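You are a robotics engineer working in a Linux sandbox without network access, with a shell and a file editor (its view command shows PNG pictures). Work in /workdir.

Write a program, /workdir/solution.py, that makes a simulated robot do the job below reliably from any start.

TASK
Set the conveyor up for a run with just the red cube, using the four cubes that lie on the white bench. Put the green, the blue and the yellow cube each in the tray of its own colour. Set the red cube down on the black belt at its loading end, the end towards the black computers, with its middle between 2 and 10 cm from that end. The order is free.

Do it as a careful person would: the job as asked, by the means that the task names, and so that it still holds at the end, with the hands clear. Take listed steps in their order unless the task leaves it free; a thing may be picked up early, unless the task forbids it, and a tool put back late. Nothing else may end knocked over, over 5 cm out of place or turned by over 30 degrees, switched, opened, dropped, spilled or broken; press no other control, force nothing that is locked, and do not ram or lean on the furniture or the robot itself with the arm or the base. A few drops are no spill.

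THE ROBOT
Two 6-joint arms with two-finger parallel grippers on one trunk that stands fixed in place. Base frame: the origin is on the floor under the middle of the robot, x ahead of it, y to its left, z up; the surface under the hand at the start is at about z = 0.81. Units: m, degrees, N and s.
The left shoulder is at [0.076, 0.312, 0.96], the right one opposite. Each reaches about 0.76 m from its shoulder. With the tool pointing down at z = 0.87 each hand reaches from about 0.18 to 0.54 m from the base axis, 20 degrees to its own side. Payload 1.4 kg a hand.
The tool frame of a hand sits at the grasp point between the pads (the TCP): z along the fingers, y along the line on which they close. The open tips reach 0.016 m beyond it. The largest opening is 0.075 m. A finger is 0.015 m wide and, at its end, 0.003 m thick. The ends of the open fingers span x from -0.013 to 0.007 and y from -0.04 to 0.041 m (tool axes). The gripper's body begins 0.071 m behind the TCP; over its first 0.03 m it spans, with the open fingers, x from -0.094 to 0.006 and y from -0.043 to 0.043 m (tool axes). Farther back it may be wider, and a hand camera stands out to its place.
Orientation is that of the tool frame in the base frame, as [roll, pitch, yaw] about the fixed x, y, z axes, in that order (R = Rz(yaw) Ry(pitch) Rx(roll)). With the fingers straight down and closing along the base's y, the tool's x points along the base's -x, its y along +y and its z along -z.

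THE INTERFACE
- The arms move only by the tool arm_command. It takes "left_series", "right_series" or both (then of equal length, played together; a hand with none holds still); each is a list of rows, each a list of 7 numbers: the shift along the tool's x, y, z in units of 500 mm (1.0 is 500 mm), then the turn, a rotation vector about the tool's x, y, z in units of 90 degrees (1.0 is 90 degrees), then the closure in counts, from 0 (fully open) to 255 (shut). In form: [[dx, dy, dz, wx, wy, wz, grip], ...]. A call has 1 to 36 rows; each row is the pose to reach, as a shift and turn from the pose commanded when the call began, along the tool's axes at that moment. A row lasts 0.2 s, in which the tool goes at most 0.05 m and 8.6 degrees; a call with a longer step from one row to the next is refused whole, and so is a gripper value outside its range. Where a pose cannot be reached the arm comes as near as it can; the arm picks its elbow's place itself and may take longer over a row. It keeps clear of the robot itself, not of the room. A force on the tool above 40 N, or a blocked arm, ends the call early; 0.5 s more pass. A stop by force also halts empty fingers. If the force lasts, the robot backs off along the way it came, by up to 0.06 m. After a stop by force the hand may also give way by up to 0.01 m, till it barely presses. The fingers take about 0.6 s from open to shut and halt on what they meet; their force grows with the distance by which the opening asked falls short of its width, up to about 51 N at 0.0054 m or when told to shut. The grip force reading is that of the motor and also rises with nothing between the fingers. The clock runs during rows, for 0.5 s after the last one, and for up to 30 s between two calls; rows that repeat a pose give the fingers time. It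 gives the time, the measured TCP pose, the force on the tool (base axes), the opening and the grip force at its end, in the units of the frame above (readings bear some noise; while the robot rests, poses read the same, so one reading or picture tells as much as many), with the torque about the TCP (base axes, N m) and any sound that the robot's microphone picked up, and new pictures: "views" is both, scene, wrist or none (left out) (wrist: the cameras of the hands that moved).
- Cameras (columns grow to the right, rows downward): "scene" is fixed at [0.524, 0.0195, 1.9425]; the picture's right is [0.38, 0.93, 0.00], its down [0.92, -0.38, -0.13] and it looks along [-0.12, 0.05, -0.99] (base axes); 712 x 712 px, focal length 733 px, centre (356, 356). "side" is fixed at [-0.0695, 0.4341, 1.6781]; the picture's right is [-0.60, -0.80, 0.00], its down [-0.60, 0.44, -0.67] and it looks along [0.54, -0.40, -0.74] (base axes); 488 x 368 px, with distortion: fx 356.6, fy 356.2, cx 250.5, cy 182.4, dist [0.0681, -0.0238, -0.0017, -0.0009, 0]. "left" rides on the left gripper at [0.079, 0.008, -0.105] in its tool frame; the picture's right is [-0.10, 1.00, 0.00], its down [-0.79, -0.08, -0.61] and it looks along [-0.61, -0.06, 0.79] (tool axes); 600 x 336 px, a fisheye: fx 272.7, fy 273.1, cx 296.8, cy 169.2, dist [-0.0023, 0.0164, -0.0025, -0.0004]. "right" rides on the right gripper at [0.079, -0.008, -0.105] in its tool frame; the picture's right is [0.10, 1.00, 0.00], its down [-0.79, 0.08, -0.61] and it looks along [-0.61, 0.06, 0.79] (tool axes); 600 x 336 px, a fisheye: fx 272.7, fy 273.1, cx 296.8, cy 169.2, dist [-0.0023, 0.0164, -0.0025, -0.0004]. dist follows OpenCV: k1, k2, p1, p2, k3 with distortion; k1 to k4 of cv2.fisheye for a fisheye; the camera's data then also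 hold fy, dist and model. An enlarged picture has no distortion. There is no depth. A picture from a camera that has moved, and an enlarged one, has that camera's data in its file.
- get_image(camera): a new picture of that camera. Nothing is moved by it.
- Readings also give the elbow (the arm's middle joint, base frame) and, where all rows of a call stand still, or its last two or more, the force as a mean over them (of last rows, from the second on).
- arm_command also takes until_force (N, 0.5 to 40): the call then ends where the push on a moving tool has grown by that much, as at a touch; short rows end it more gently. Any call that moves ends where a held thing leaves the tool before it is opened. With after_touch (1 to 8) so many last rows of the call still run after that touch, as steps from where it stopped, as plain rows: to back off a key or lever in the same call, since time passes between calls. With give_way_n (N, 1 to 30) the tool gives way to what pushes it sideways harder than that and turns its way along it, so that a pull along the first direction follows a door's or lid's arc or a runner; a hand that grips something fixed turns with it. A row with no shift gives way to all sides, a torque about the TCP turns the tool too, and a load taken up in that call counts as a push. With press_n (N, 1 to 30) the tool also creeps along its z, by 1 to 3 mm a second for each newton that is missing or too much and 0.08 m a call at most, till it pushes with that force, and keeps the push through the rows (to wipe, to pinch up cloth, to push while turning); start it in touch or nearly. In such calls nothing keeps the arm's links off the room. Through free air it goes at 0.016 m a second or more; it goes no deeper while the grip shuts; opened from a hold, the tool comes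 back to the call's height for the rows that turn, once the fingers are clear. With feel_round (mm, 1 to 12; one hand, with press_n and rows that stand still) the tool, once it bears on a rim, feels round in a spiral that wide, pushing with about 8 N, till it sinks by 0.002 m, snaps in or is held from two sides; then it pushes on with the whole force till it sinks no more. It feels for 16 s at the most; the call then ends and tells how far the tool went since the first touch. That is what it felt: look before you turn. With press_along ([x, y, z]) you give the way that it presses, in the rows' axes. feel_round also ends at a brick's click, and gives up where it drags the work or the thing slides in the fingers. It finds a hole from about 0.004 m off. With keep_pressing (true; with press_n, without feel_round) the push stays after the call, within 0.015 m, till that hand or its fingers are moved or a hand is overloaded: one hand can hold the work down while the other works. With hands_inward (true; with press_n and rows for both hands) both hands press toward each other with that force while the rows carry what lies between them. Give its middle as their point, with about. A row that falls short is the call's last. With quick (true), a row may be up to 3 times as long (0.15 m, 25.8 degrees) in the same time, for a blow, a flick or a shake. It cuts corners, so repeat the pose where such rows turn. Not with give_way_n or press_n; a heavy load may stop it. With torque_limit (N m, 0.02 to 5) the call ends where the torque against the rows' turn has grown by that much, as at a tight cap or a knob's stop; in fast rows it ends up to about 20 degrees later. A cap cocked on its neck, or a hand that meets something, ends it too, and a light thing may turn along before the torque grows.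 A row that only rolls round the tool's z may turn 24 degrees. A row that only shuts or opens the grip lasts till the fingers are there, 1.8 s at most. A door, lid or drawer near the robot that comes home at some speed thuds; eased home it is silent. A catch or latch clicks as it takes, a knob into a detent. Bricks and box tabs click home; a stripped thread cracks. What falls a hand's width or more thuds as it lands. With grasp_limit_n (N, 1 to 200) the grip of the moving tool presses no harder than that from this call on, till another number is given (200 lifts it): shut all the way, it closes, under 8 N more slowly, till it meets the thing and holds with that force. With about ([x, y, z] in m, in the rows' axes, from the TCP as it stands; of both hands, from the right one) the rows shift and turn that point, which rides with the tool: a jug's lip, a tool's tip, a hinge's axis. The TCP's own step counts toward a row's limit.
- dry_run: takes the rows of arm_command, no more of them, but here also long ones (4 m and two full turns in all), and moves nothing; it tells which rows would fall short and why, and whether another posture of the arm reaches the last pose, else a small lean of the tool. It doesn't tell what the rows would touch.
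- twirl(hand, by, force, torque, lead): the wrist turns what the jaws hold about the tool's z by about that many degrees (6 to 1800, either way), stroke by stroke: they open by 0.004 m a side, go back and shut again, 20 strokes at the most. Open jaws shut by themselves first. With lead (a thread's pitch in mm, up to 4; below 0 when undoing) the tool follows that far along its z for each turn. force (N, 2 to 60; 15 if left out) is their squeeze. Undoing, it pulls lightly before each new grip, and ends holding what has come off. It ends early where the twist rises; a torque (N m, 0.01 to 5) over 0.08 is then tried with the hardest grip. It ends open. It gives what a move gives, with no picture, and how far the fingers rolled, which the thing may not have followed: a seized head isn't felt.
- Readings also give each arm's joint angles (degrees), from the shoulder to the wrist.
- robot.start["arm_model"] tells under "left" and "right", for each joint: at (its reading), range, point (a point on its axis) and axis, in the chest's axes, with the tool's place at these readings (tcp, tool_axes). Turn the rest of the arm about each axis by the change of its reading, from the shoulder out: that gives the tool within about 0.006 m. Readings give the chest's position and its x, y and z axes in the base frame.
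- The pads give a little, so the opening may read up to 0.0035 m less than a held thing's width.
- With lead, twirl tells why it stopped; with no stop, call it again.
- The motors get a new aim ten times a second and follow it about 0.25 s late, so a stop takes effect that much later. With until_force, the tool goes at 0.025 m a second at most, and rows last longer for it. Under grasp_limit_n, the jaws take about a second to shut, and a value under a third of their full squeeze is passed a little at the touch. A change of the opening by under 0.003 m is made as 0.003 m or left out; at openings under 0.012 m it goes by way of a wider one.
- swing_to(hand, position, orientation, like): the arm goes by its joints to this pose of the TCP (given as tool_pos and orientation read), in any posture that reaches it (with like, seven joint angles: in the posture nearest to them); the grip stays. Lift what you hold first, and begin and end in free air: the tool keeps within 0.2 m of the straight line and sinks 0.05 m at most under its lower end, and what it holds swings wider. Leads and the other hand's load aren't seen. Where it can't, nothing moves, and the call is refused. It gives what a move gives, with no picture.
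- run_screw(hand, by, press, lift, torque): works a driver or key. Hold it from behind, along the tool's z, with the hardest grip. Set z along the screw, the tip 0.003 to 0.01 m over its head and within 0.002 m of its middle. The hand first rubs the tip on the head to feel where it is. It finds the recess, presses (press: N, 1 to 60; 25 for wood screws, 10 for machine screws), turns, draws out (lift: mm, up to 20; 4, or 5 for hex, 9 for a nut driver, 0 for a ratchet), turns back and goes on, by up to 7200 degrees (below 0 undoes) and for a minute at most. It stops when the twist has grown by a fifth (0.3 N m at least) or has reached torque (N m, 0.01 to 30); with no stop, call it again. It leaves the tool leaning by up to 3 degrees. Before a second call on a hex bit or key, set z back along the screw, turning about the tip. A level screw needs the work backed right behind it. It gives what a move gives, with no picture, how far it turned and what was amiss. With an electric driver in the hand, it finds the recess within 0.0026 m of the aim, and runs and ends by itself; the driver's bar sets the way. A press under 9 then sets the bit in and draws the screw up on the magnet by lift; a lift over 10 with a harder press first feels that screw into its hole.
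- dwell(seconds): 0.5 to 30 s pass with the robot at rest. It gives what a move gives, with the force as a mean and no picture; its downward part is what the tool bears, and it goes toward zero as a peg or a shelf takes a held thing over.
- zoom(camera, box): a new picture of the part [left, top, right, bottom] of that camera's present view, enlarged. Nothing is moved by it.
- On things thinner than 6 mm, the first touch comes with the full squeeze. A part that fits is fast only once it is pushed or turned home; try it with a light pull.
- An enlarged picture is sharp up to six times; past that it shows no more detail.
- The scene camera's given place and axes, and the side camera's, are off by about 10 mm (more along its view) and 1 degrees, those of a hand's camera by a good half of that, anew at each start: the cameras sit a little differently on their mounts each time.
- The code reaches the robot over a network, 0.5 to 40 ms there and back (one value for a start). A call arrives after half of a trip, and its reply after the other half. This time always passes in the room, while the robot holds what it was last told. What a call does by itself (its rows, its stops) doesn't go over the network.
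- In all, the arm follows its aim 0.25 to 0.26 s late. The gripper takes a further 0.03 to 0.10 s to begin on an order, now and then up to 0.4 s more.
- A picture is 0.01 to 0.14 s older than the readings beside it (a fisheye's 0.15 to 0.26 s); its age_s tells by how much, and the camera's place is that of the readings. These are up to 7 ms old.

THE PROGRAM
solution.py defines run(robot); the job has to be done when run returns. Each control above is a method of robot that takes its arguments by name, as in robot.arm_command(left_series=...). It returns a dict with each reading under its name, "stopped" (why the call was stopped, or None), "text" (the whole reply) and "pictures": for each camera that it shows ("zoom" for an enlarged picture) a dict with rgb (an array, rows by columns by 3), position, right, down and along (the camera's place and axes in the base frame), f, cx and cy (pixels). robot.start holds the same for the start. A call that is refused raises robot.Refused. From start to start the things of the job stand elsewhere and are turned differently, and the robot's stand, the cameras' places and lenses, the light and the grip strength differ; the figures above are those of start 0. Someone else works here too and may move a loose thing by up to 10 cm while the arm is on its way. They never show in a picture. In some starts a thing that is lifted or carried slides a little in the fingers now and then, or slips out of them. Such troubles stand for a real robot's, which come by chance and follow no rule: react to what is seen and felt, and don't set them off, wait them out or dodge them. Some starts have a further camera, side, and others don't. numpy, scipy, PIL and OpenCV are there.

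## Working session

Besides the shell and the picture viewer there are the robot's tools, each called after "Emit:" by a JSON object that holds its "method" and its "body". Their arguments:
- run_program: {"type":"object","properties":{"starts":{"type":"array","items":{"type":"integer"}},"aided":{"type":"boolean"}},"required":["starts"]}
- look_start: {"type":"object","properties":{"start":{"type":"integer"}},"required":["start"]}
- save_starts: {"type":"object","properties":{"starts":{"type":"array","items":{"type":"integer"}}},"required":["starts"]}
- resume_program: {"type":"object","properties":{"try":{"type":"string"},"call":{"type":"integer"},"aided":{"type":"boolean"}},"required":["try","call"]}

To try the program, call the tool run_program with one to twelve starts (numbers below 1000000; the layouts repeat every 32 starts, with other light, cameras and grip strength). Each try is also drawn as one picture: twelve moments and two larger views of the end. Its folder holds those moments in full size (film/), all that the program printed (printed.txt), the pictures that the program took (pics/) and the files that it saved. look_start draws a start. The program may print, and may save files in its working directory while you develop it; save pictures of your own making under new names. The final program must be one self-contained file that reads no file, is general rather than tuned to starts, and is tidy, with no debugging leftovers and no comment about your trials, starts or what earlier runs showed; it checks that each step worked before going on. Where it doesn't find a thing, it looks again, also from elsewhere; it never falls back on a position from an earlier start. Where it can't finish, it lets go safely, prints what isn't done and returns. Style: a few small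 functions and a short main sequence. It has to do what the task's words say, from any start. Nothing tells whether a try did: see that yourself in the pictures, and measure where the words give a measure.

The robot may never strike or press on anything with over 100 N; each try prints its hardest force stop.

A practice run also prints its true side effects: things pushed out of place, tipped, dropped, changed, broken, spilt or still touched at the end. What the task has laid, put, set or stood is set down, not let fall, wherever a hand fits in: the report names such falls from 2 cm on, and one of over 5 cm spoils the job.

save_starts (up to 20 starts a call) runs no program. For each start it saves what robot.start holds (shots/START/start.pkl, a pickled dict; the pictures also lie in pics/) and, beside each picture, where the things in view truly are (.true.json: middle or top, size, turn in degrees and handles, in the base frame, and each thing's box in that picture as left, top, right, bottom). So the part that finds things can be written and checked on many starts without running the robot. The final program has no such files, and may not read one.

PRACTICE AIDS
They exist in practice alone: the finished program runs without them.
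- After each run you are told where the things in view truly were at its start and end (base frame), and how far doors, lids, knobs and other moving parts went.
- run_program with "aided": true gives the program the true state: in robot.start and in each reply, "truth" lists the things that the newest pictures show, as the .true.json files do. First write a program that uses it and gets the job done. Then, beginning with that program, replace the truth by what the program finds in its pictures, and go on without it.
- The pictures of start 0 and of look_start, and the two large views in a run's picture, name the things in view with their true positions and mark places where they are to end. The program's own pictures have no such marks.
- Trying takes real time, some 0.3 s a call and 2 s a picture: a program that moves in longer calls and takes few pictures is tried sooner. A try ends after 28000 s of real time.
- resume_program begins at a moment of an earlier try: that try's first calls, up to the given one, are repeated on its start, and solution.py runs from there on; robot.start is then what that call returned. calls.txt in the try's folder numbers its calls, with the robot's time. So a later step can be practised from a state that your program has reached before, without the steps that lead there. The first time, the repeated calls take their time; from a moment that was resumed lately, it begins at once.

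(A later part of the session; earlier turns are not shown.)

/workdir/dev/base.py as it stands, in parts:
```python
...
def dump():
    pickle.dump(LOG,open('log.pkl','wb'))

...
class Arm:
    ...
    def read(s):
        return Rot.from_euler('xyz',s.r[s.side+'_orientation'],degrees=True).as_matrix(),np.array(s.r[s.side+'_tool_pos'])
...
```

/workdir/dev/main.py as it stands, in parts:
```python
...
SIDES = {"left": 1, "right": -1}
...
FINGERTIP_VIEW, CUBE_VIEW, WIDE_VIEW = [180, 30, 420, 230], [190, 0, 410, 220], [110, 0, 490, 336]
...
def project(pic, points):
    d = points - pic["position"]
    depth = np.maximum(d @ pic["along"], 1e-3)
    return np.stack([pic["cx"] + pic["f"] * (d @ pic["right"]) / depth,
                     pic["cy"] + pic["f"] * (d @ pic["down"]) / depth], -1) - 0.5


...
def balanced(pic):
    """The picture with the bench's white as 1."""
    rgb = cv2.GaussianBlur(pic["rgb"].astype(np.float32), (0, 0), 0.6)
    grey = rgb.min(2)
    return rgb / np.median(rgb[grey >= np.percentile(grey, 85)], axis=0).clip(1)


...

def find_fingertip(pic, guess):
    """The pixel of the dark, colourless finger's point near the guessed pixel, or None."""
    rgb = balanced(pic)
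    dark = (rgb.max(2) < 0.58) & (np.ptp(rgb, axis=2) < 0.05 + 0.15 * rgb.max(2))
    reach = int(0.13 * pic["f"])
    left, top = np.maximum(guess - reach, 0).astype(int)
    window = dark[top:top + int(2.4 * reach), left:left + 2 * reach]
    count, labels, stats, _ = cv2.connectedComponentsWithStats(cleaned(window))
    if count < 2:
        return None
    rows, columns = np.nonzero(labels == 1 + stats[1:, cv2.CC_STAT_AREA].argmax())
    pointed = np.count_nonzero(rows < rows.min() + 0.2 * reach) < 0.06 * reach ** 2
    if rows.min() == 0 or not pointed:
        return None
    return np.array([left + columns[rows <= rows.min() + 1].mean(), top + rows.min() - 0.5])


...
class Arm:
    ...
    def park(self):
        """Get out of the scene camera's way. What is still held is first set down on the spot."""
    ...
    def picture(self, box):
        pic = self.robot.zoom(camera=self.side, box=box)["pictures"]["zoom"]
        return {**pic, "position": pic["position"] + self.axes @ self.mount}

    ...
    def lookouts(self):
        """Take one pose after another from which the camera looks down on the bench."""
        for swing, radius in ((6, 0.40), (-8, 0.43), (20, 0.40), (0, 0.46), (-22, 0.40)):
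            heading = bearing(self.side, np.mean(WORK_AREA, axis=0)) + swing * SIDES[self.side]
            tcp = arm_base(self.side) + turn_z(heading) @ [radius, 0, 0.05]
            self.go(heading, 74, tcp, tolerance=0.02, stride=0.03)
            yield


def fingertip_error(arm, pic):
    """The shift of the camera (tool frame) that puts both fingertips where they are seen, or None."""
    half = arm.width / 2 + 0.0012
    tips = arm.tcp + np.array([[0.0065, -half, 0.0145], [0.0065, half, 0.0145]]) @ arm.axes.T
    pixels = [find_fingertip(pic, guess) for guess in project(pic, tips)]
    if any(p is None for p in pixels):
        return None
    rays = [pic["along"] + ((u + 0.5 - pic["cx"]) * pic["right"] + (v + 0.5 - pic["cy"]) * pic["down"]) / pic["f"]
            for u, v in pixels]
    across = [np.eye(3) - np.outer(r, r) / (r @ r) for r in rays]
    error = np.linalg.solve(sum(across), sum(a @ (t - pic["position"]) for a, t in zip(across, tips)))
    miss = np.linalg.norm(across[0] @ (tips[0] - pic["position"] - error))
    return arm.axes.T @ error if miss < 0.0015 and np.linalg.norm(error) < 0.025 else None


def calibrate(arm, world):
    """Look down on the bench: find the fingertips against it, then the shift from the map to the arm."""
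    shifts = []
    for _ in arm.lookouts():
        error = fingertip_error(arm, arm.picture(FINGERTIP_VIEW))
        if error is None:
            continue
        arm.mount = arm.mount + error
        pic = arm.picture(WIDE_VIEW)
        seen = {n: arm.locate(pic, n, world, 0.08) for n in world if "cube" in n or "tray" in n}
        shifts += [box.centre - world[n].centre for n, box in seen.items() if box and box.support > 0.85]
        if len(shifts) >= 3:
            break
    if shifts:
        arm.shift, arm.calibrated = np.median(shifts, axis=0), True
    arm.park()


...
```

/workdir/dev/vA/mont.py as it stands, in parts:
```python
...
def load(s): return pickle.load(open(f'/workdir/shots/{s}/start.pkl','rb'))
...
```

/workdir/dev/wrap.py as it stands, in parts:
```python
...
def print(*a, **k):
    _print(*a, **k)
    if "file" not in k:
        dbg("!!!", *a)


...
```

View /workdir/dev/v.png

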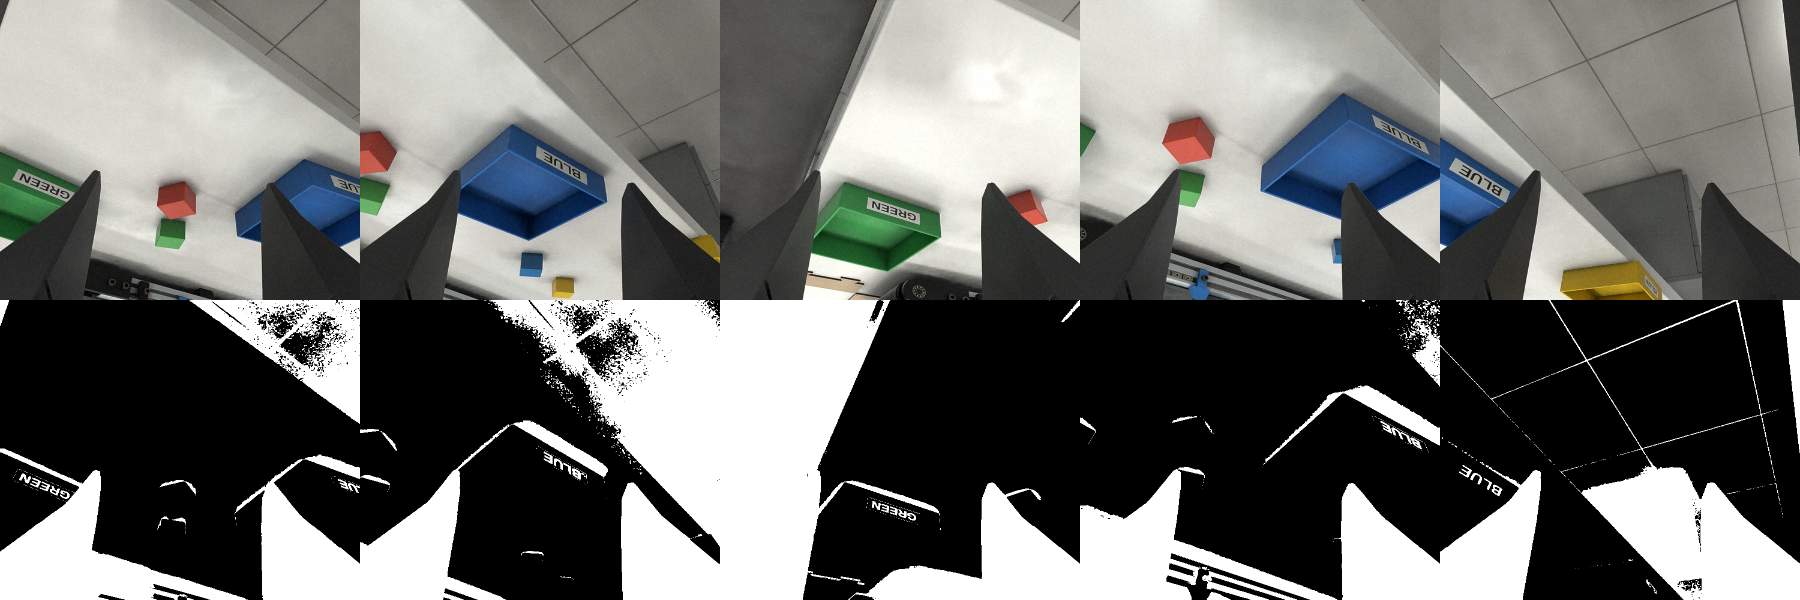

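```bash
cd /workdir/dev; cat > tipdump.py <<'EOF'


def run(robot):
    import pickle
    out = []
    arms = [Arm(robot, side) for side in SIDES]
    for arm in arms:
        arm.park()
    for arm in arms:
        for _ in arm.lookouts():
            out.append((arm.side, {k: v for k, v in arm.reading.items() if k != "pictures"}, arm.picture(FINGERTIP_VIEW)))
        arm.park()
    pickle.dump(out, open("tips.pkl", "wb"))
EOF
cat main.py tipdump.py > ../solution.py
```

```text
(no output)
```

Emit:
{"method": "run_program", "body": {"starts": [55,77,219,236,244,245,258,271,15204,23528,13123,2058]}}

```text
start 55: the program ran to its end; ended at 54 s after 26 calls; force stops 0; side effects: none; picture: runs/042_start55/film.png
truly, at the start (base frame, m): yellow cube middle [0.598, 0.138, 0.912], turned 5.0 degrees; yellow tray middle [0.462, 0.3, 0.916], turned 72.0 degrees; blue cube middle [0.598, -0.016, 0.912], turned -39.0 degrees; blue tray middle [0.493, 0.001, 0.916], turned -3.0 degrees; green cube middle [0.602, -0.124, 0.912], turned 175.0 degrees; green tray middle [0.545, -0.256, 0.916], turned -84.0 degrees; red cube middle [0.536, -0.163, 0.912], turned -179.0 degrees; belt loading end top [0.754, -0.097, 0.955], turned -92.0 degrees
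truly, at the end (base frame, m): yellow cube middle [0.598, 0.138, 0.912], turned 5.0 degrees; yellow tray middle [0.462, 0.3, 0.916], turned 72.0 degrees; blue cube middle [0.598, -0.016, 0.912], turned -39.0 degrees; blue tray middle [0.493, 0.001, 0.916], turned -3.0 degrees; green cube middle [0.602, -0.124, 0.912], turned 175.0 degrees; green tray middle [0.545, -0.256, 0.916], turned -84.0 degrees; red cube middle [0.536, -0.163, 0.912], turned -179.0 degrees; belt loading end top [0.754, -0.097, 0.955], turned -92.0 degrees

start 77: the program ran to its end; ended at 54 s after 26 calls; force stops 0; side effects: none; picture: runs/042_start77/film.png
truly, at the start (base frame, m): yellow cube middle [0.551, 0.178, 0.912], turned -177.0 degrees; yellow tray middle [0.432, 0.239, 0.916], turned -86.0 degrees; blue cube middle [0.563, 0.006, 0.912], turned -147.0 degrees; blue tray middle [0.459, 0.028, 0.916], turned 98.0 degrees; green cube middle [0.576, -0.079, 0.912], turned -103.0 degrees; green tray middle [0.448, -0.237, 0.916], turned 107.0 degrees; red cube middle [0.478, -0.125, 0.912], turned 117.0 degrees; belt loading end top [0.754, -0.097, 0.955], turned -92.0 degrees
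truly, at the end (base frame, m): yellow cube middle [0.551, 0.178, 0.912], turned -177.0 degrees; yellow tray middle [0.432, 0.239, 0.916], turned -86.0 degrees; blue cube middle [0.563, 0.006, 0.912], turned -147.0 degrees; blue tray middle [0.459, 0.028, 0.916], turned 98.0 degrees; green cube middle [0.576, -0.079, 0.912], turned -103.0 degrees; green tray middle [0.448, -0.237, 0.916], turned 107.0 degrees; red cube middle [0.478, -0.125, 0.912], turned 117.0 degrees; belt loading end top [0.754, -0.097, 0.955], turned -92.0 degrees

start 219: the program ran to its end; ended at 54 s after 26 calls; force stops 0; side effects: none; picture: runs/042_start219/film.png
truly, at the start (base frame, m): yellow cube middle [0.574, 0.119, 0.912], turned 147.0 degrees; yellow tray middle [0.542, 0.213, 0.916], turned -154.0 degrees; blue cube middle [0.574, -0.018, 0.912], turned 93.0 degrees; blue tray middle [0.449, 0.018, 0.916], turned -44.0 degrees; green cube middle [0.587, -0.102, 0.912], turned -23.0 degrees; green tray middle [0.535, -0.248, 0.916], turned -44.0 degrees; red cube middle [0.518, -0.129, 0.912], turned 153.0 degrees; belt loading end top [0.754, -0.097, 0.955], turned -92.0 degrees
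truly, at the end (base frame, m): yellow cube middle [0.574, 0.119, 0.912], turned 147.0 degrees; yellow tray middle [0.542, 0.213, 0.916], turned -154.0 degrees; blue cube middle [0.574, -0.018, 0.912], turned 93.0 degrees; blue tray middle [0.449, 0.018, 0.916], turned -44.0 degrees; green cube middle [0.587, -0.102, 0.912], turned -23.0 degrees; green tray middle [0.535, -0.248, 0.916], turned -44.0 degrees; red cube middle [0.518, -0.129, 0.912], turned 153.0 degrees; belt loading end top [0.754, -0.097, 0.955], turned -92.0 degrees

start 236: the program ran to its end; ended at 50 s after 25 calls; force stops 0; side effects: none; picture: runs/042_start236/film.png
truly, at the start (base frame, m): yellow cube middle [0.535, 0.185, 0.912], turned 17.0 degrees; yellow tray middle [0.382, 0.289, 0.916], turned -88.0 degrees; blue cube middle [0.529, 0.096, 0.912], turned -47.0 degrees; blue tray middle [0.374, 0.146, 0.916], turned -166.0 degrees; green cube middle [0.568, -0.025, 0.912], turned 39.0 degrees; green tray middle [0.536, -0.216, 0.916], turned -79.0 degrees; red cube middle [0.442, -0.07, 0.912], turned -123.0 degrees; belt loading end top [0.704, -0.047, 0.955], turned -92.0 degrees; stabiliser button middle [0.739, -0.403, 0.879], slid to -0.0 (shut 0.0, open 0.002); near computer button middle [0.708, -0.542, 1.048], slid to -0.0 (shut 0.0, open 0.002); corner jig middle [0.764, -0.205, 0.901], turned -90.0 degrees
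truly, at the end (base frame, m): yellow cube middle [0.535, 0.185, 0.912], turned 17.0 degrees; yellow tray middle [0.382, 0.289, 0.916], turned -88.0 degrees; blue cube middle [0.529, 0.096, 0.912], turned -47.0 degrees; blue tray middle [0.374, 0.146, 0.916], turned -166.0 degrees; green cube middle [0.568, -0.025, 0.912], turned 39.0 degrees; green tray middle [0.536, -0.216, 0.916], turned -79.0 degrees; red cube middle [0.442, -0.07, 0.912], turned -123.0 degrees; belt loading end top [0.704, -0.047, 0.955], turned -92.0 degrees
truly, parts that move: stabiliser button slides from 0 (shut) to 2 (open) mm: -0 at the start, -0 to -0 on the way, -0 at the end; near computer button slides from 0 (shut) to 2 (open) mm: -0 at the start, -0 to -0 on the way, -0 at the end

start 244: the program ran to its end; ended at 57 s after 28 calls; force stops 0; side effects: none; picture: runs/042_start244/film.png
truly, at the start (base frame, m): yellow cube middle [0.597, 0.274, 0.912], turned -144.0 degrees; yellow tray middle [0.478, 0.406, 0.916], turned -11.0 degrees; blue cube middle [0.592, 0.183, 0.912], turned 179.0 degrees; blue tray middle [0.488, 0.095, 0.916], turned -102.0 degrees; green cube middle [0.596, 0.045, 0.912], turned 95.0 degrees; green tray middle [0.471, -0.132, 0.916], turned -152.0 degrees; red cube middle [0.498, -0.014, 0.912], turned -164.0 degrees; belt loading end top [0.754, 0.003, 0.955], turned -92.0 degrees; stabiliser button middle [0.789, -0.353, 0.879], slid to -0.0 (shut 0.0, open 0.002); corner jig middle [0.814, -0.155, 0.901], turned -90.0 degrees; near computer button middle [0.758, -0.492, 1.048], slid to -0.0 (shut 0.0, open 0.002)
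truly, at the end (base frame, m): yellow cube middle [0.597, 0.274, 0.912], turned -144.0 degrees; yellow tray middle [0.478, 0.406, 0.916], turned -11.0 degrees; blue cube middle [0.592, 0.183, 0.912], turned 179.0 degrees; blue tray middle [0.488, 0.095, 0.916], turned -102.0 degrees; green cube middle [0.596, 0.045, 0.912], turned 95.0 degrees; green tray middle [0.522, -0.1, 0.916], turned -152.0 degrees; red cube middle [0.498, -0.014, 0.912], turned -164.0 degrees; belt loading end top [0.754, 0.003, 0.955], turned -92.0 degrees
truly, parts that move: stabiliser button slides from 0 (shut) to 2 (open) mm: -0 at the start, -0 to -0 on the way, -0 at the end; near computer button slides from 0 (shut) to 2 (open) mm: -0 at the start, -0 to -0 on the way, -0 at the end

start 245: the program ran to its end; ended at 54 s after 26 calls; force stops 0; side effects: none; picture: runs/042_start245/film.png
truly, at the start (base frame, m): yellow cube middle [0.584, 0.223, 0.912], turned -151.0 degrees; yellow tray middle [0.494, 0.357, 0.916], turned 147.0 degrees; blue cube middle [0.591, 0.173, 0.912], turned 95.0 degrees; blue tray middle [0.496, 0.213, 0.916], turned 107.0 degrees; green cube middle [0.592, 0.086, 0.912], turned -10.0 degrees; green tray middle [0.467, -0.106, 0.916], turned -106.0 degrees; red cube middle [0.509, 0.042, 0.912], turned 137.0 degrees; belt loading end top [0.754, 0.053, 0.955], turned -92.0 degrees; stabiliser button middle [0.789, -0.303, 0.879], slid to -0.0 (shut 0.0, open 0.002); near computer button middle [0.758, -0.442, 1.048], slid to -0.0 (shut 0.0, open 0.002); corner jig middle [0.814, -0.105, 0.901], turned -90.0 degrees
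truly, at the end (base frame, m): yellow cube middle [0.584, 0.223, 0.912], turned -151.0 degrees; yellow tray middle [0.494, 0.357, 0.916], turned 147.0 degrees; blue cube middle [0.591, 0.173, 0.912], turned 95.0 degrees; blue tray middle [0.496, 0.213, 0.916], turned 107.0 degrees; green cube middle [0.592, 0.086, 0.912], turned -10.0 degrees; green tray middle [0.467, -0.106, 0.916], turned -106.0 degrees; red cube middle [0.509, 0.042, 0.912], turned 137.0 degrees; belt loading end top [0.754, 0.053, 0.955], turned -92.0 degrees
truly, parts that move: stabiliser button slides from 0 (shut) to 2 (open) mm: -0 at the start, -0 to -0 on the way, -0 at the end; near computer button slides from 0 (shut) to 2 (open) mm: -0 at the start, -0 to -0 on the way, -0 at the end

start 258: the program ran to its end; ended at 54 s after 26 calls; force stops 0; side effects: none; picture: runs/042_start258/film.png
truly, at the start (base frame, m): yellow cube middle [0.567, 0.135, 0.912], turned -177.0 degrees; yellow tray middle [0.551, 0.336, 0.916], turned 5.0 degrees; blue cube middle [0.571, 0.091, 0.912], turned 27.0 degrees; blue tray middle [0.443, 0.119, 0.916], turned 159.0 degrees; green cube middle [0.587, -0.045, 0.912], turned -147.0 degrees; green tray middle [0.491, -0.221, 0.916], turned -64.0 degrees; red cube middle [0.531, -0.066, 0.912], turned -95.0 degrees; belt loading end top [0.754, -0.047, 0.955], turned -92.0 degrees
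truly, at the end (base frame, m): yellow cube middle [0.567, 0.135, 0.912], turned -177.0 degrees; yellow tray middle [0.551, 0.336, 0.916], turned 5.0 degrees; blue cube middle [0.571, 0.091, 0.912], turned 27.0 degrees; blue tray middle [0.443, 0.119, 0.916], turned 159.0 degrees; green cube middle [0.587, -0.045, 0.912], turned -147.0 degrees; green tray middle [0.491, -0.221, 0.916], turned -64.0 degrees; red cube middle [0.531, -0.066, 0.912], turned -95.0 degrees; belt loading end top [0.754, -0.047, 0.955], turned -92.0 degrees
truly, parts that move: stabiliser button slides from 0 (shut) to 2 (open) mm: -0 at the start, -0 to -0 on the way, -0 at the end

start 271: the program ran to its end; ended at 53 s after 26 calls; force stops 0; side effects: none; picture: runs/042_start271/film.png
truly, at the start (base frame, m): yellow cube middle [0.58, 0.19, 0.912], turned -90.0 degrees; yellow tray middle [0.585, 0.288, 0.916], turned 151.0 degrees; blue cube middle [0.562, 0.134, 0.912], turned 102.0 degrees; blue tray middle [0.419, 0.115, 0.916], turned -138.0 degrees; green cube middle [0.602, -0.021, 0.912], turned -35.0 degrees; green tray middle [0.513, -0.173, 0.916], turned -20.0 degrees; red cube middle [0.526, -0.058, 0.912], turned 123.0 degrees; belt loading end top [0.754, 0.003, 0.955], turned -92.0 degrees; stabiliser button middle [0.789, -0.353, 0.879], slid to -0.0 (shut 0.0, open 0.002); corner jig middle [0.814, -0.155, 0.901], turned -90.0 degrees; near computer button middle [0.758, -0.492, 1.048], slid to -0.0 (shut 0.0, open 0.002)
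truly, at the end (base frame, m): yellow cube middle [0.58, 0.19, 0.912], turned -90.0 degrees; yellow tray middle [0.585, 0.288, 0.916], turned 151.0 degrees; blue cube middle [0.562, 0.134, 0.912], turned 102.0 degrees; blue tray middle [0.419, 0.115, 0.916], turned -138.0 degrees; green cube middle [0.602, -0.021, 0.912], turned -35.0 degrees; green tray middle [0.513, -0.173, 0.916], turned -20.0 degrees; red cube middle [0.526, -0.058, 0.912], turned 123.0 degrees; belt loading end top [0.754, 0.003, 0.955], turned -92.0 degrees
truly, parts that move: stabiliser button slides from 0 (shut) to 2 (open) mm: -0 at the start, -0 to -0 on the way, -0 at the end; near computer button slides from 0 (shut) to 2 (open) mm: -0 at the start, -0 to -0 on the way, -0 at the end

start 15204: the program ran to its end; ended at 50 s after 25 calls; force stops 0; side effects: none; picture: runs/042_start15204/film.png
truly, at the start (base frame, m): yellow cube middle [0.566, 0.272, 0.912], turned -140.0 degrees; yellow tray middle [0.41, 0.29, 0.916], turned -94.0 degrees; blue cube middle [0.548, 0.184, 0.912], turned -45.0 degrees; blue tray middle [0.448, 0.054, 0.916], turned -80.0 degrees; green cube middle [0.562, -0.017, 0.912], turned 22.0 degrees; green tray middle [0.597, -0.153, 0.916], turned -96.0 degrees; red cube middle [0.506, -0.049, 0.912], turned 151.0 degrees; belt loading end top [0.754, 0.003, 0.955], turned -92.0 degrees; stabiliser button middle [0.789, -0.353, 0.879], slid to -0.0 (shut 0.0, open 0.002); corner jig middle [0.814, -0.155, 0.901], turned -90.0 degrees; near computer button middle [0.758, -0.492, 1.048], slid to -0.0 (shut 0.0, open 0.002)
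truly, at the end (base frame, m): yellow cube middle [0.566, 0.272, 0.912], turned -140.0 degrees; yellow tray middle [0.41, 0.29, 0.916], turned -94.0 degrees; blue cube middle [0.548, 0.184, 0.912], turned -45.0 degrees; blue tray middle [0.487, 0.095, 0.916], turned -79.0 degrees; green cube middle [0.562, -0.017, 0.912], turned 22.0 degrees; green tray middle [0.597, -0.153, 0.916], turned -96.0 degrees; red cube middle [0.506, -0.049, 0.912], turned 151.0 degrees; belt loading end top [0.754, 0.003, 0.955], turned -92.0 degrees
truly, parts that move: stabiliser button slides from 0 (shut) to 2 (open) mm: -0 at the start, -0 to -0 on the way, -0 at the end; near computer button slides from 0 (shut) to 2 (open) mm: -0 at the start, -0 to -0 on the way, -0 at the end

start 23528: the program ran to its end; ended at 54 s after 26 calls; force stops 0; side effects: none; picture: runs/042_start23528/film.png
truly, at the start (base frame, m): yellow cube middle [0.575, 0.304, 0.912], turned 18.0 degrees; yellow tray middle [0.495, 0.312, 0.916], turned 95.0 degrees; blue cube middle [0.582, 0.195, 0.912], turned -108.0 degrees; blue tray middle [0.42, 0.103, 0.916], turned 47.0 degrees; green cube middle [0.582, 0.005, 0.912], turned -147.0 degrees; green tray middle [0.443, -0.163, 0.916], turned -78.0 degrees; red cube middle [0.538, -0.055, 0.912], turned 5.0 degrees; belt loading end top [0.754, 0.003, 0.955], turned -92.0 degrees; stabiliser button middle [0.789, -0.353, 0.879], slid to -0.0 (shut 0.0, open 0.002); corner jig middle [0.814, -0.155, 0.901], turned -90.0 degrees; near computer button middle [0.758, -0.492, 1.048], slid to -0.0 (shut 0.0, open 0.002)
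truly, at the end (base frame, m): yellow cube middle [0.575, 0.304, 0.912], turned 18.0 degrees; yellow tray middle [0.495, 0.312, 0.916], turned 95.0 degrees; blue cube middle [0.582, 0.195, 0.912], turned -108.0 degrees; blue tray middle [0.486, 0.081, 0.916], turned 47.0 degrees; green cube middle [0.582, 0.005, 0.912], turned -147.0 degrees; green tray middle [0.443, -0.163, 0.916], turned -78.0 degrees; red cube middle [0.538, -0.055, 0.912], turned 5.0 degrees; belt loading end top [0.754, 0.003, 0.955], turned -92.0 degrees
truly, parts that move: stabiliser button slides from 0 (shut) to 2 (open) mm: -0 at the start, -0 to -0 on the way, -0 at the end; near computer button slides from 0 (shut) to 2 (open) mm: -0 at the start, -0 to -0 on the way, -0 at the end

start 13123: the program ran to its end; ended at 54 s after 26 calls; force stops 0; side effects: none; picture: runs/042_start13123/film.png
truly, at the start (base frame, m): yellow cube middle [0.595, 0.253, 0.912], turned 106.0 degrees; yellow tray middle [0.493, 0.253, 0.916], turned 23.0 degrees; blue cube middle [0.593, 0.047, 0.912], turned 58.0 degrees; blue tray middle [0.45, 0.078, 0.916], turned 9.0 degrees; green cube middle [0.597, -0.019, 0.912], turned -157.0 degrees; green tray middle [0.592, -0.162, 0.916], turned -74.0 degrees; red cube middle [0.515, -0.05, 0.912], turned -14.0 degrees; belt loading end top [0.754, 0.003, 0.955], turned -92.0 degrees; stabiliser button middle [0.789, -0.353, 0.879], slid to -0.0 (shut 0.0, open 0.002); corner jig middle [0.814, -0.155, 0.901], turned -90.0 degrees; near computer button middle [0.758, -0.492, 1.048], slid to -0.0 (shut 0.0, open 0.002)
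truly, at the end (base frame, m): yellow cube middle [0.595, 0.253, 0.912], turned 106.0 degrees; yellow tray middle [0.493, 0.253, 0.916], turned 23.0 degrees; blue cube middle [0.593, 0.047, 0.912], turned 58.0 degrees; blue tray middle [0.45, 0.078, 0.916], turned 9.0 degrees; green cube middle [0.597, -0.019, 0.912], turned -157.0 degrees; green tray middle [0.592, -0.162, 0.916], turned -74.0 degrees; red cube middle [0.515, -0.05, 0.912], turned -14.0 degrees; belt loading end top [0.754, 0.003, 0.955], turned -92.0 degrees
truly, parts that move: stabiliser button slides from 0 (shut) to 2 (open) mm: -0 at the start, -0 to -0 on the way, -0 at the end; near computer button slides from 0 (shut) to 2 (open) mm: -0 at the start, -0 to -0 on the way, -0 at the end

start 2058: the program ran to its end; ended at 54 s after 26 calls; force stops 0; side effects: none; picture: runs/042_start2058/film.png
truly, at the start (base frame, m): yellow cube middle [0.59, 0.157, 0.912], turned -99.0 degrees; yellow tray middle [0.476, 0.402, 0.916], turned 173.0 degrees; blue cube middle [0.586, 0.053, 0.912], turned 58.0 degrees; blue tray middle [0.485, 0.118, 0.916], turned -96.0 degrees; green cube middle [0.597, -0.024, 0.912], turned 179.0 degrees; green tray middle [0.463, -0.125, 0.916], turned -95.0 degrees; red cube middle [0.562, -0.086, 0.912], turned 24.0 degrees; belt loading end top [0.754, 0.003, 0.955], turned -92.0 degrees; corner jig middle [0.814, -0.155, 0.901], turned -90.0 degrees; near computer button middle [0.758, -0.492, 1.048], slid to -0.0 (shut 0.0, open 0.002)
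truly, at the end (base frame, m): yellow cube middle [0.59, 0.157, 0.912], turned -99.0 degrees; yellow tray middle [0.476, 0.402, 0.916], turned 173.0 degrees; blue cube middle [0.586, 0.053, 0.912], turned 58.0 degrees; blue tray middle [0.449, 0.056, 0.916], turned -97.0 degrees; green cube middle [0.597, -0.024, 0.912], turned 179.0 degrees; green tray middle [0.463, -0.125, 0.916], turned -95.0 degrees; red cube middle [0.562, -0.086, 0.912], turned 24.0 degrees; belt loading end top [0.754, 0.003, 0.955], turned -92.0 degrees
truly, parts that move: near computer button slides from 0 (shut) to 2 (open) mm: -0 at the start, -0 to -0 on the way, -0 at the end
```

```bash
cd /workdir/dev; cp main.py ../solution.py
python - <<'EOF'
s=open('main.py').read()
old=s[s.index('def find_fingertip'):s.index('    count, labels, stats')]
new='''def dark_mask(pic):
    rgb = balanced(pic)
    return (rgb.max(2) < 0.58) & (np.ptp(rgb, axis=2) < 0.05 + 0.15 * rgb.max(2))


def find_fingertip(dark, guess, reach):
    """The pixel of a dark finger's point within reach of the guessed pixel, or None."""
    left, top = np.maximum(guess - reach, 0).astype(int)
    window = dark[top:top + int(2.4 * reach), left:left + 2 * reach]
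'''
s=s.replace(old,new)
s=s.replace('def fingertip_error(arm, pic):','def fingertip_error(arm, pic, dark):')
s=s.replace('[find_fingertip(pic, guess) for guess in project(pic, tips)]','[find_fingertip(dark, guess, int(0.13 * pic["f"])) for guess in project(pic, tips)]')
open('new.py','w').write(s)
EOF
cat > t14.py <<'EOF'
from new import *
import pickle,glob
class R: pass
def mk(side,rd):
    r=R();r.start=rd;return Arm(r,side)
def f(e,ref):return '  -- ' if e is None else f'{np.linalg.norm(e-ref)*1000:5.1f}'
np.set_printoptions(precision=1,suppress=True)
for fn in sorted(glob.glob('../runs/04[12]*/tips.pkl')):
    D=pickle.load(open(fn,'rb'))
    for side in SIDES:
        L=[(mk(s,rd),p) for s,rd,p in D if s==side]
        if not L:continue
        dk=[dark_mask(p) for a,p in L]
        single=[fingertip_error(a,p,d) for (a,p),d in zip(L,dk)]
        acc=[fingertip_error(a,p,np.all(dk[:i+1],0)) for i,(a,p) in enumerate(L)][1:]
        two=[fingertip_error(a,p,dk[i]&dk[i-1]) for i,(a,p) in enumerate(L)][1:]
        ref=np.median([e for e in single+acc+two if e is not None],0)
        print(fn.split('/')[2][9:].ljust(6),side[0],'single',*[f(e,ref) for e in single],'| all',*[f(e,ref) for e in acc],'| two',*[f(e,ref) for e in two],ref*1000)
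EOF
python t14.py
```

```text
15204  r single   --    --    --    0.1   --  | all   0.2   0.5   0.2   0.5 | two   0.2   0.5   0.1   0.5 [ 9.7 -4.4 -9.2]
13123  l single   0.0   0.2   0.3   0.4   --  | all   0.4   0.2   0.1   0.5 | two   0.4   0.3   0.4   0.4 [-0.7 -3.4  8.7]
13123  r single   --    0.3   --    0.2   --  | all   0.3   0.3   0.2   0.4 | two   0.3   0.3   0.2   0.4 [-6.9  0.3 -2.5]
15204  l single   0.3   0.2   --    0.2   --  | all   0.1   0.1   0.2   0.3 | two   0.1   0.2   0.3   0.2 [  6.5   4.4 -10.2]
15204  r single   --    --    --    --    --  | all   0.1   0.5   0.1   0.7 | two   0.1   0.9   0.1   0.7 [ 9.4 -4.2 -8.7]
2058   l single   0.2   0.5   0.3   0.2   --  | all   0.5   0.3   0.4   0.2 | two   0.5   0.3   0.4   0.2 [ 6.1 -1.1  3.1]
2058   r single   0.2   0.6   --    0.1   --  | all   0.3   0.4   0.1   0.6 | two   0.3   0.6   0.1   0.6 [-3.7 -5.6  6.7]
219    l single   0.2   0.4   0.1   0.3   --  | all   0.5   0.3   0.2   0.3 | two   0.5   0.2   0.4   0.3 [-10.2   5.3   3.8]
219    r single   0.2   --    0.8   0.0   --  | all   0.1   0.7   0.1   0.8 | two   0.1   0.9   0.0   0.8 [ 0.6 -7.2  2.9]
23528  l single   0.5   0.3   0.2   0.3   --  | all   0.3   0.1   0.4   0.3 | two   0.3   0.2   0.3   0.4 [ 0.4 -2.2  0.3]
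23528  r single   --    --    --    0.8   --  | all   0.9   0.6   0.7   0.4 | two   0.9   0.6   0.8   0.4 [-1.3  1.5 -0. ]
236    l single   0.5   0.3   0.1   --    0.3 | all   0.4   0.1   0.5   0.2 | two   0.4   0.1   0.5   0.3 [ 4.3  4.2 -5.9]
236    r single   0.6   0.2   0.7   --    --  | all   0.2   0.7   0.3   0.1 | two   0.2   0.7   0.4   0.8 [ 3.5 -0.  -0.8]
244    l single   0.1   --    0.1   0.3   --  | all   0.3   0.2   0.4   0.3 | two   0.3   0.2   0.2   0.5 [-5.3 -4.2  5.9]
244    r single   0.4   --    --    0.5   --  | all   0.6   0.3   0.3   0.2 | two   0.6   0.5   0.5   0.2 [ 3.1  0.2 -4.7]
245    l single   0.4   0.4   0.2   0.3   --  | all   0.3   0.2   0.3   0.2 | two   0.3   0.2   0.3   0.4 [-1.9 -8.7  7.5]
245    r single   0.2   0.2   --    0.3   --  | all   0.3   0.4   0.3   0.9 | two   0.3   0.3   0.3   0.8 [1.5 5.  3.6]
258    l single   0.5   0.3   0.4   0.4   --  | all   0.3   0.4   0.2   0.3 | two   0.3   0.4   0.2   0.3 [ 3.9 -0.6 -5.8]
258    r single   0.5   --    0.2   --    --  | all   0.1   0.2   0.1   0.8 | two   0.1   0.2   0.1   0.8 [-1.4  2.4  4.4]
271    l single   0.3   0.1   --    0.2   --  | all   0.1   0.3   0.2   0.4 | two   0.1   0.3   0.2   0.4 [-6.9 -0.9  4.4]
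271    r single   0.2   0.4   --    0.4   --  | all   0.4   0.6   0.5   0.5 | two   0.4   0.7   0.4   0.7 [ 1.2 -1.2  1.9]
55     l single   --    0.2   0.3   0.4   --  | all   0.2   0.2   0.4   0.2 | two   0.2   0.2   0.4   0.2 [ 0.   1.7 -1.1]
55     r single   0.1   --    0.4   0.3   --  | all   0.2   0.3   0.4   0.5 | two   0.2   0.3   0.2   0.9 [ 5.9  2.5 -3.3]
77     l single   0.6   0.1   0.2   --    --  | all   0.1   0.2   0.1   0.2 | two   0.1   0.2   0.1   --  [4.4 0.3 2.5]
77     r single   0.2   --    0.5   0.2   0.9 | all   0.4   0.2   0.1   0.6 | two   0.4   0.4   0.2   0.5 [-2.1  2.1  6.1]
```

```bash
cd /workdir/dev; cp main.py main_v9.py; python - <<'EOF'
s=open('new.py').read()
old=s[s.index('def calibrate(arm, world):'):s.index('        if error is None:\n            continue')]
new='''def calibrate(arm, world):
    """Find the fingertips, which stay dark while the view behind them changes, then the shift from map to arm."""
    shifts, dark = [], []
    for _ in arm.lookouts():
        pic = arm.picture(FINGERTIP_VIEW)
        dark.append(dark_mask(pic))
        error = fingertip_error(arm, pic, np.all(dark, axis=0)) if len(dark) > 1 else None
'''
s=s.replace(old,new)
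assert '((6, 0.40), (-8, 0.43),' in s
s=s.replace('((6, 0.40), (-8, 0.43),','((-8, 0.43), (6, 0.40),')
open('main.py','w').write(s)
EOF
diff main_v9.py main.py; awk 'length>120' main.py; python -m pyflakes main.py 2>&1 | head; cp main.py ../solution.py; python -c "
print([(n,n%32) for n in (32012,35213,38414,41615,44816,48017,51218,54419,57620,60821,64022,67223)])"
```

```text
203,204c203
< def find_fingertip(pic, guess):
<     """The pixel of the dark, colourless finger's point near the guessed pixel, or None."""
---
> def dark_mask(pic):
206,207c205,209
<     dark = (rgb.max(2) < 0.58) & (np.ptp(rgb, axis=2) < 0.05 + 0.15 * rgb.max(2))
<     reach = int(0.13 * pic["f"])
---
>     return (rgb.max(2) < 0.58) & (np.ptp(rgb, axis=2) < 0.05 + 0.15 * rgb.max(2))
> 
> 
> def find_fingertip(dark, guess, reach):
>     """The pixel of a dark finger's point within reach of the guessed pixel, or None."""
633c635
<         for swing, radius in ((6, 0.40), (-8, 0.43), (20, 0.40), (0, 0.46), (-22, 0.40)):
---
>         for swing, radius in ((-8, 0.43), (6, 0.40), (20, 0.40), (0, 0.46), (-22, 0.40)):
640c642
< def fingertip_error(arm, pic):
---
> def fingertip_error(arm, pic, dark):
644c646
<     pixels = [find_fingertip(pic, guess) for guess in project(pic, tips)]
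---
>     pixels = [find_fingertip(dark, guess, int(0.13 * pic["f"])) for guess in project(pic, tips)]
656,657c658,659
<     """Look down on the bench: find the fingertips against it, then the shift from the map to the arm."""
<     shifts = []
---
>     """Find the fingertips, which stay dark while the view behind them changes, then the shift from map to arm."""
>     shifts, dark = [], []
659c661,663
<         error = fingertip_error(arm, arm.picture(FINGERTIP_VIEW))
---
>         pic = arm.picture(FINGERTIP_VIEW)
>         dark.append(dark_mask(pic))
>         error = fingertip_error(arm, pic, np.all(dark, axis=0)) if len(dark) > 1 else None
python3.13: No module named pyflakes
[(32012, 12), (35213, 13), (38414, 14), (41615, 15), (44816, 16), (48017, 17), (51218, 18), (54419, 19), (57620, 20), (60821, 21), (64022, 22), (67223, 23)]
```

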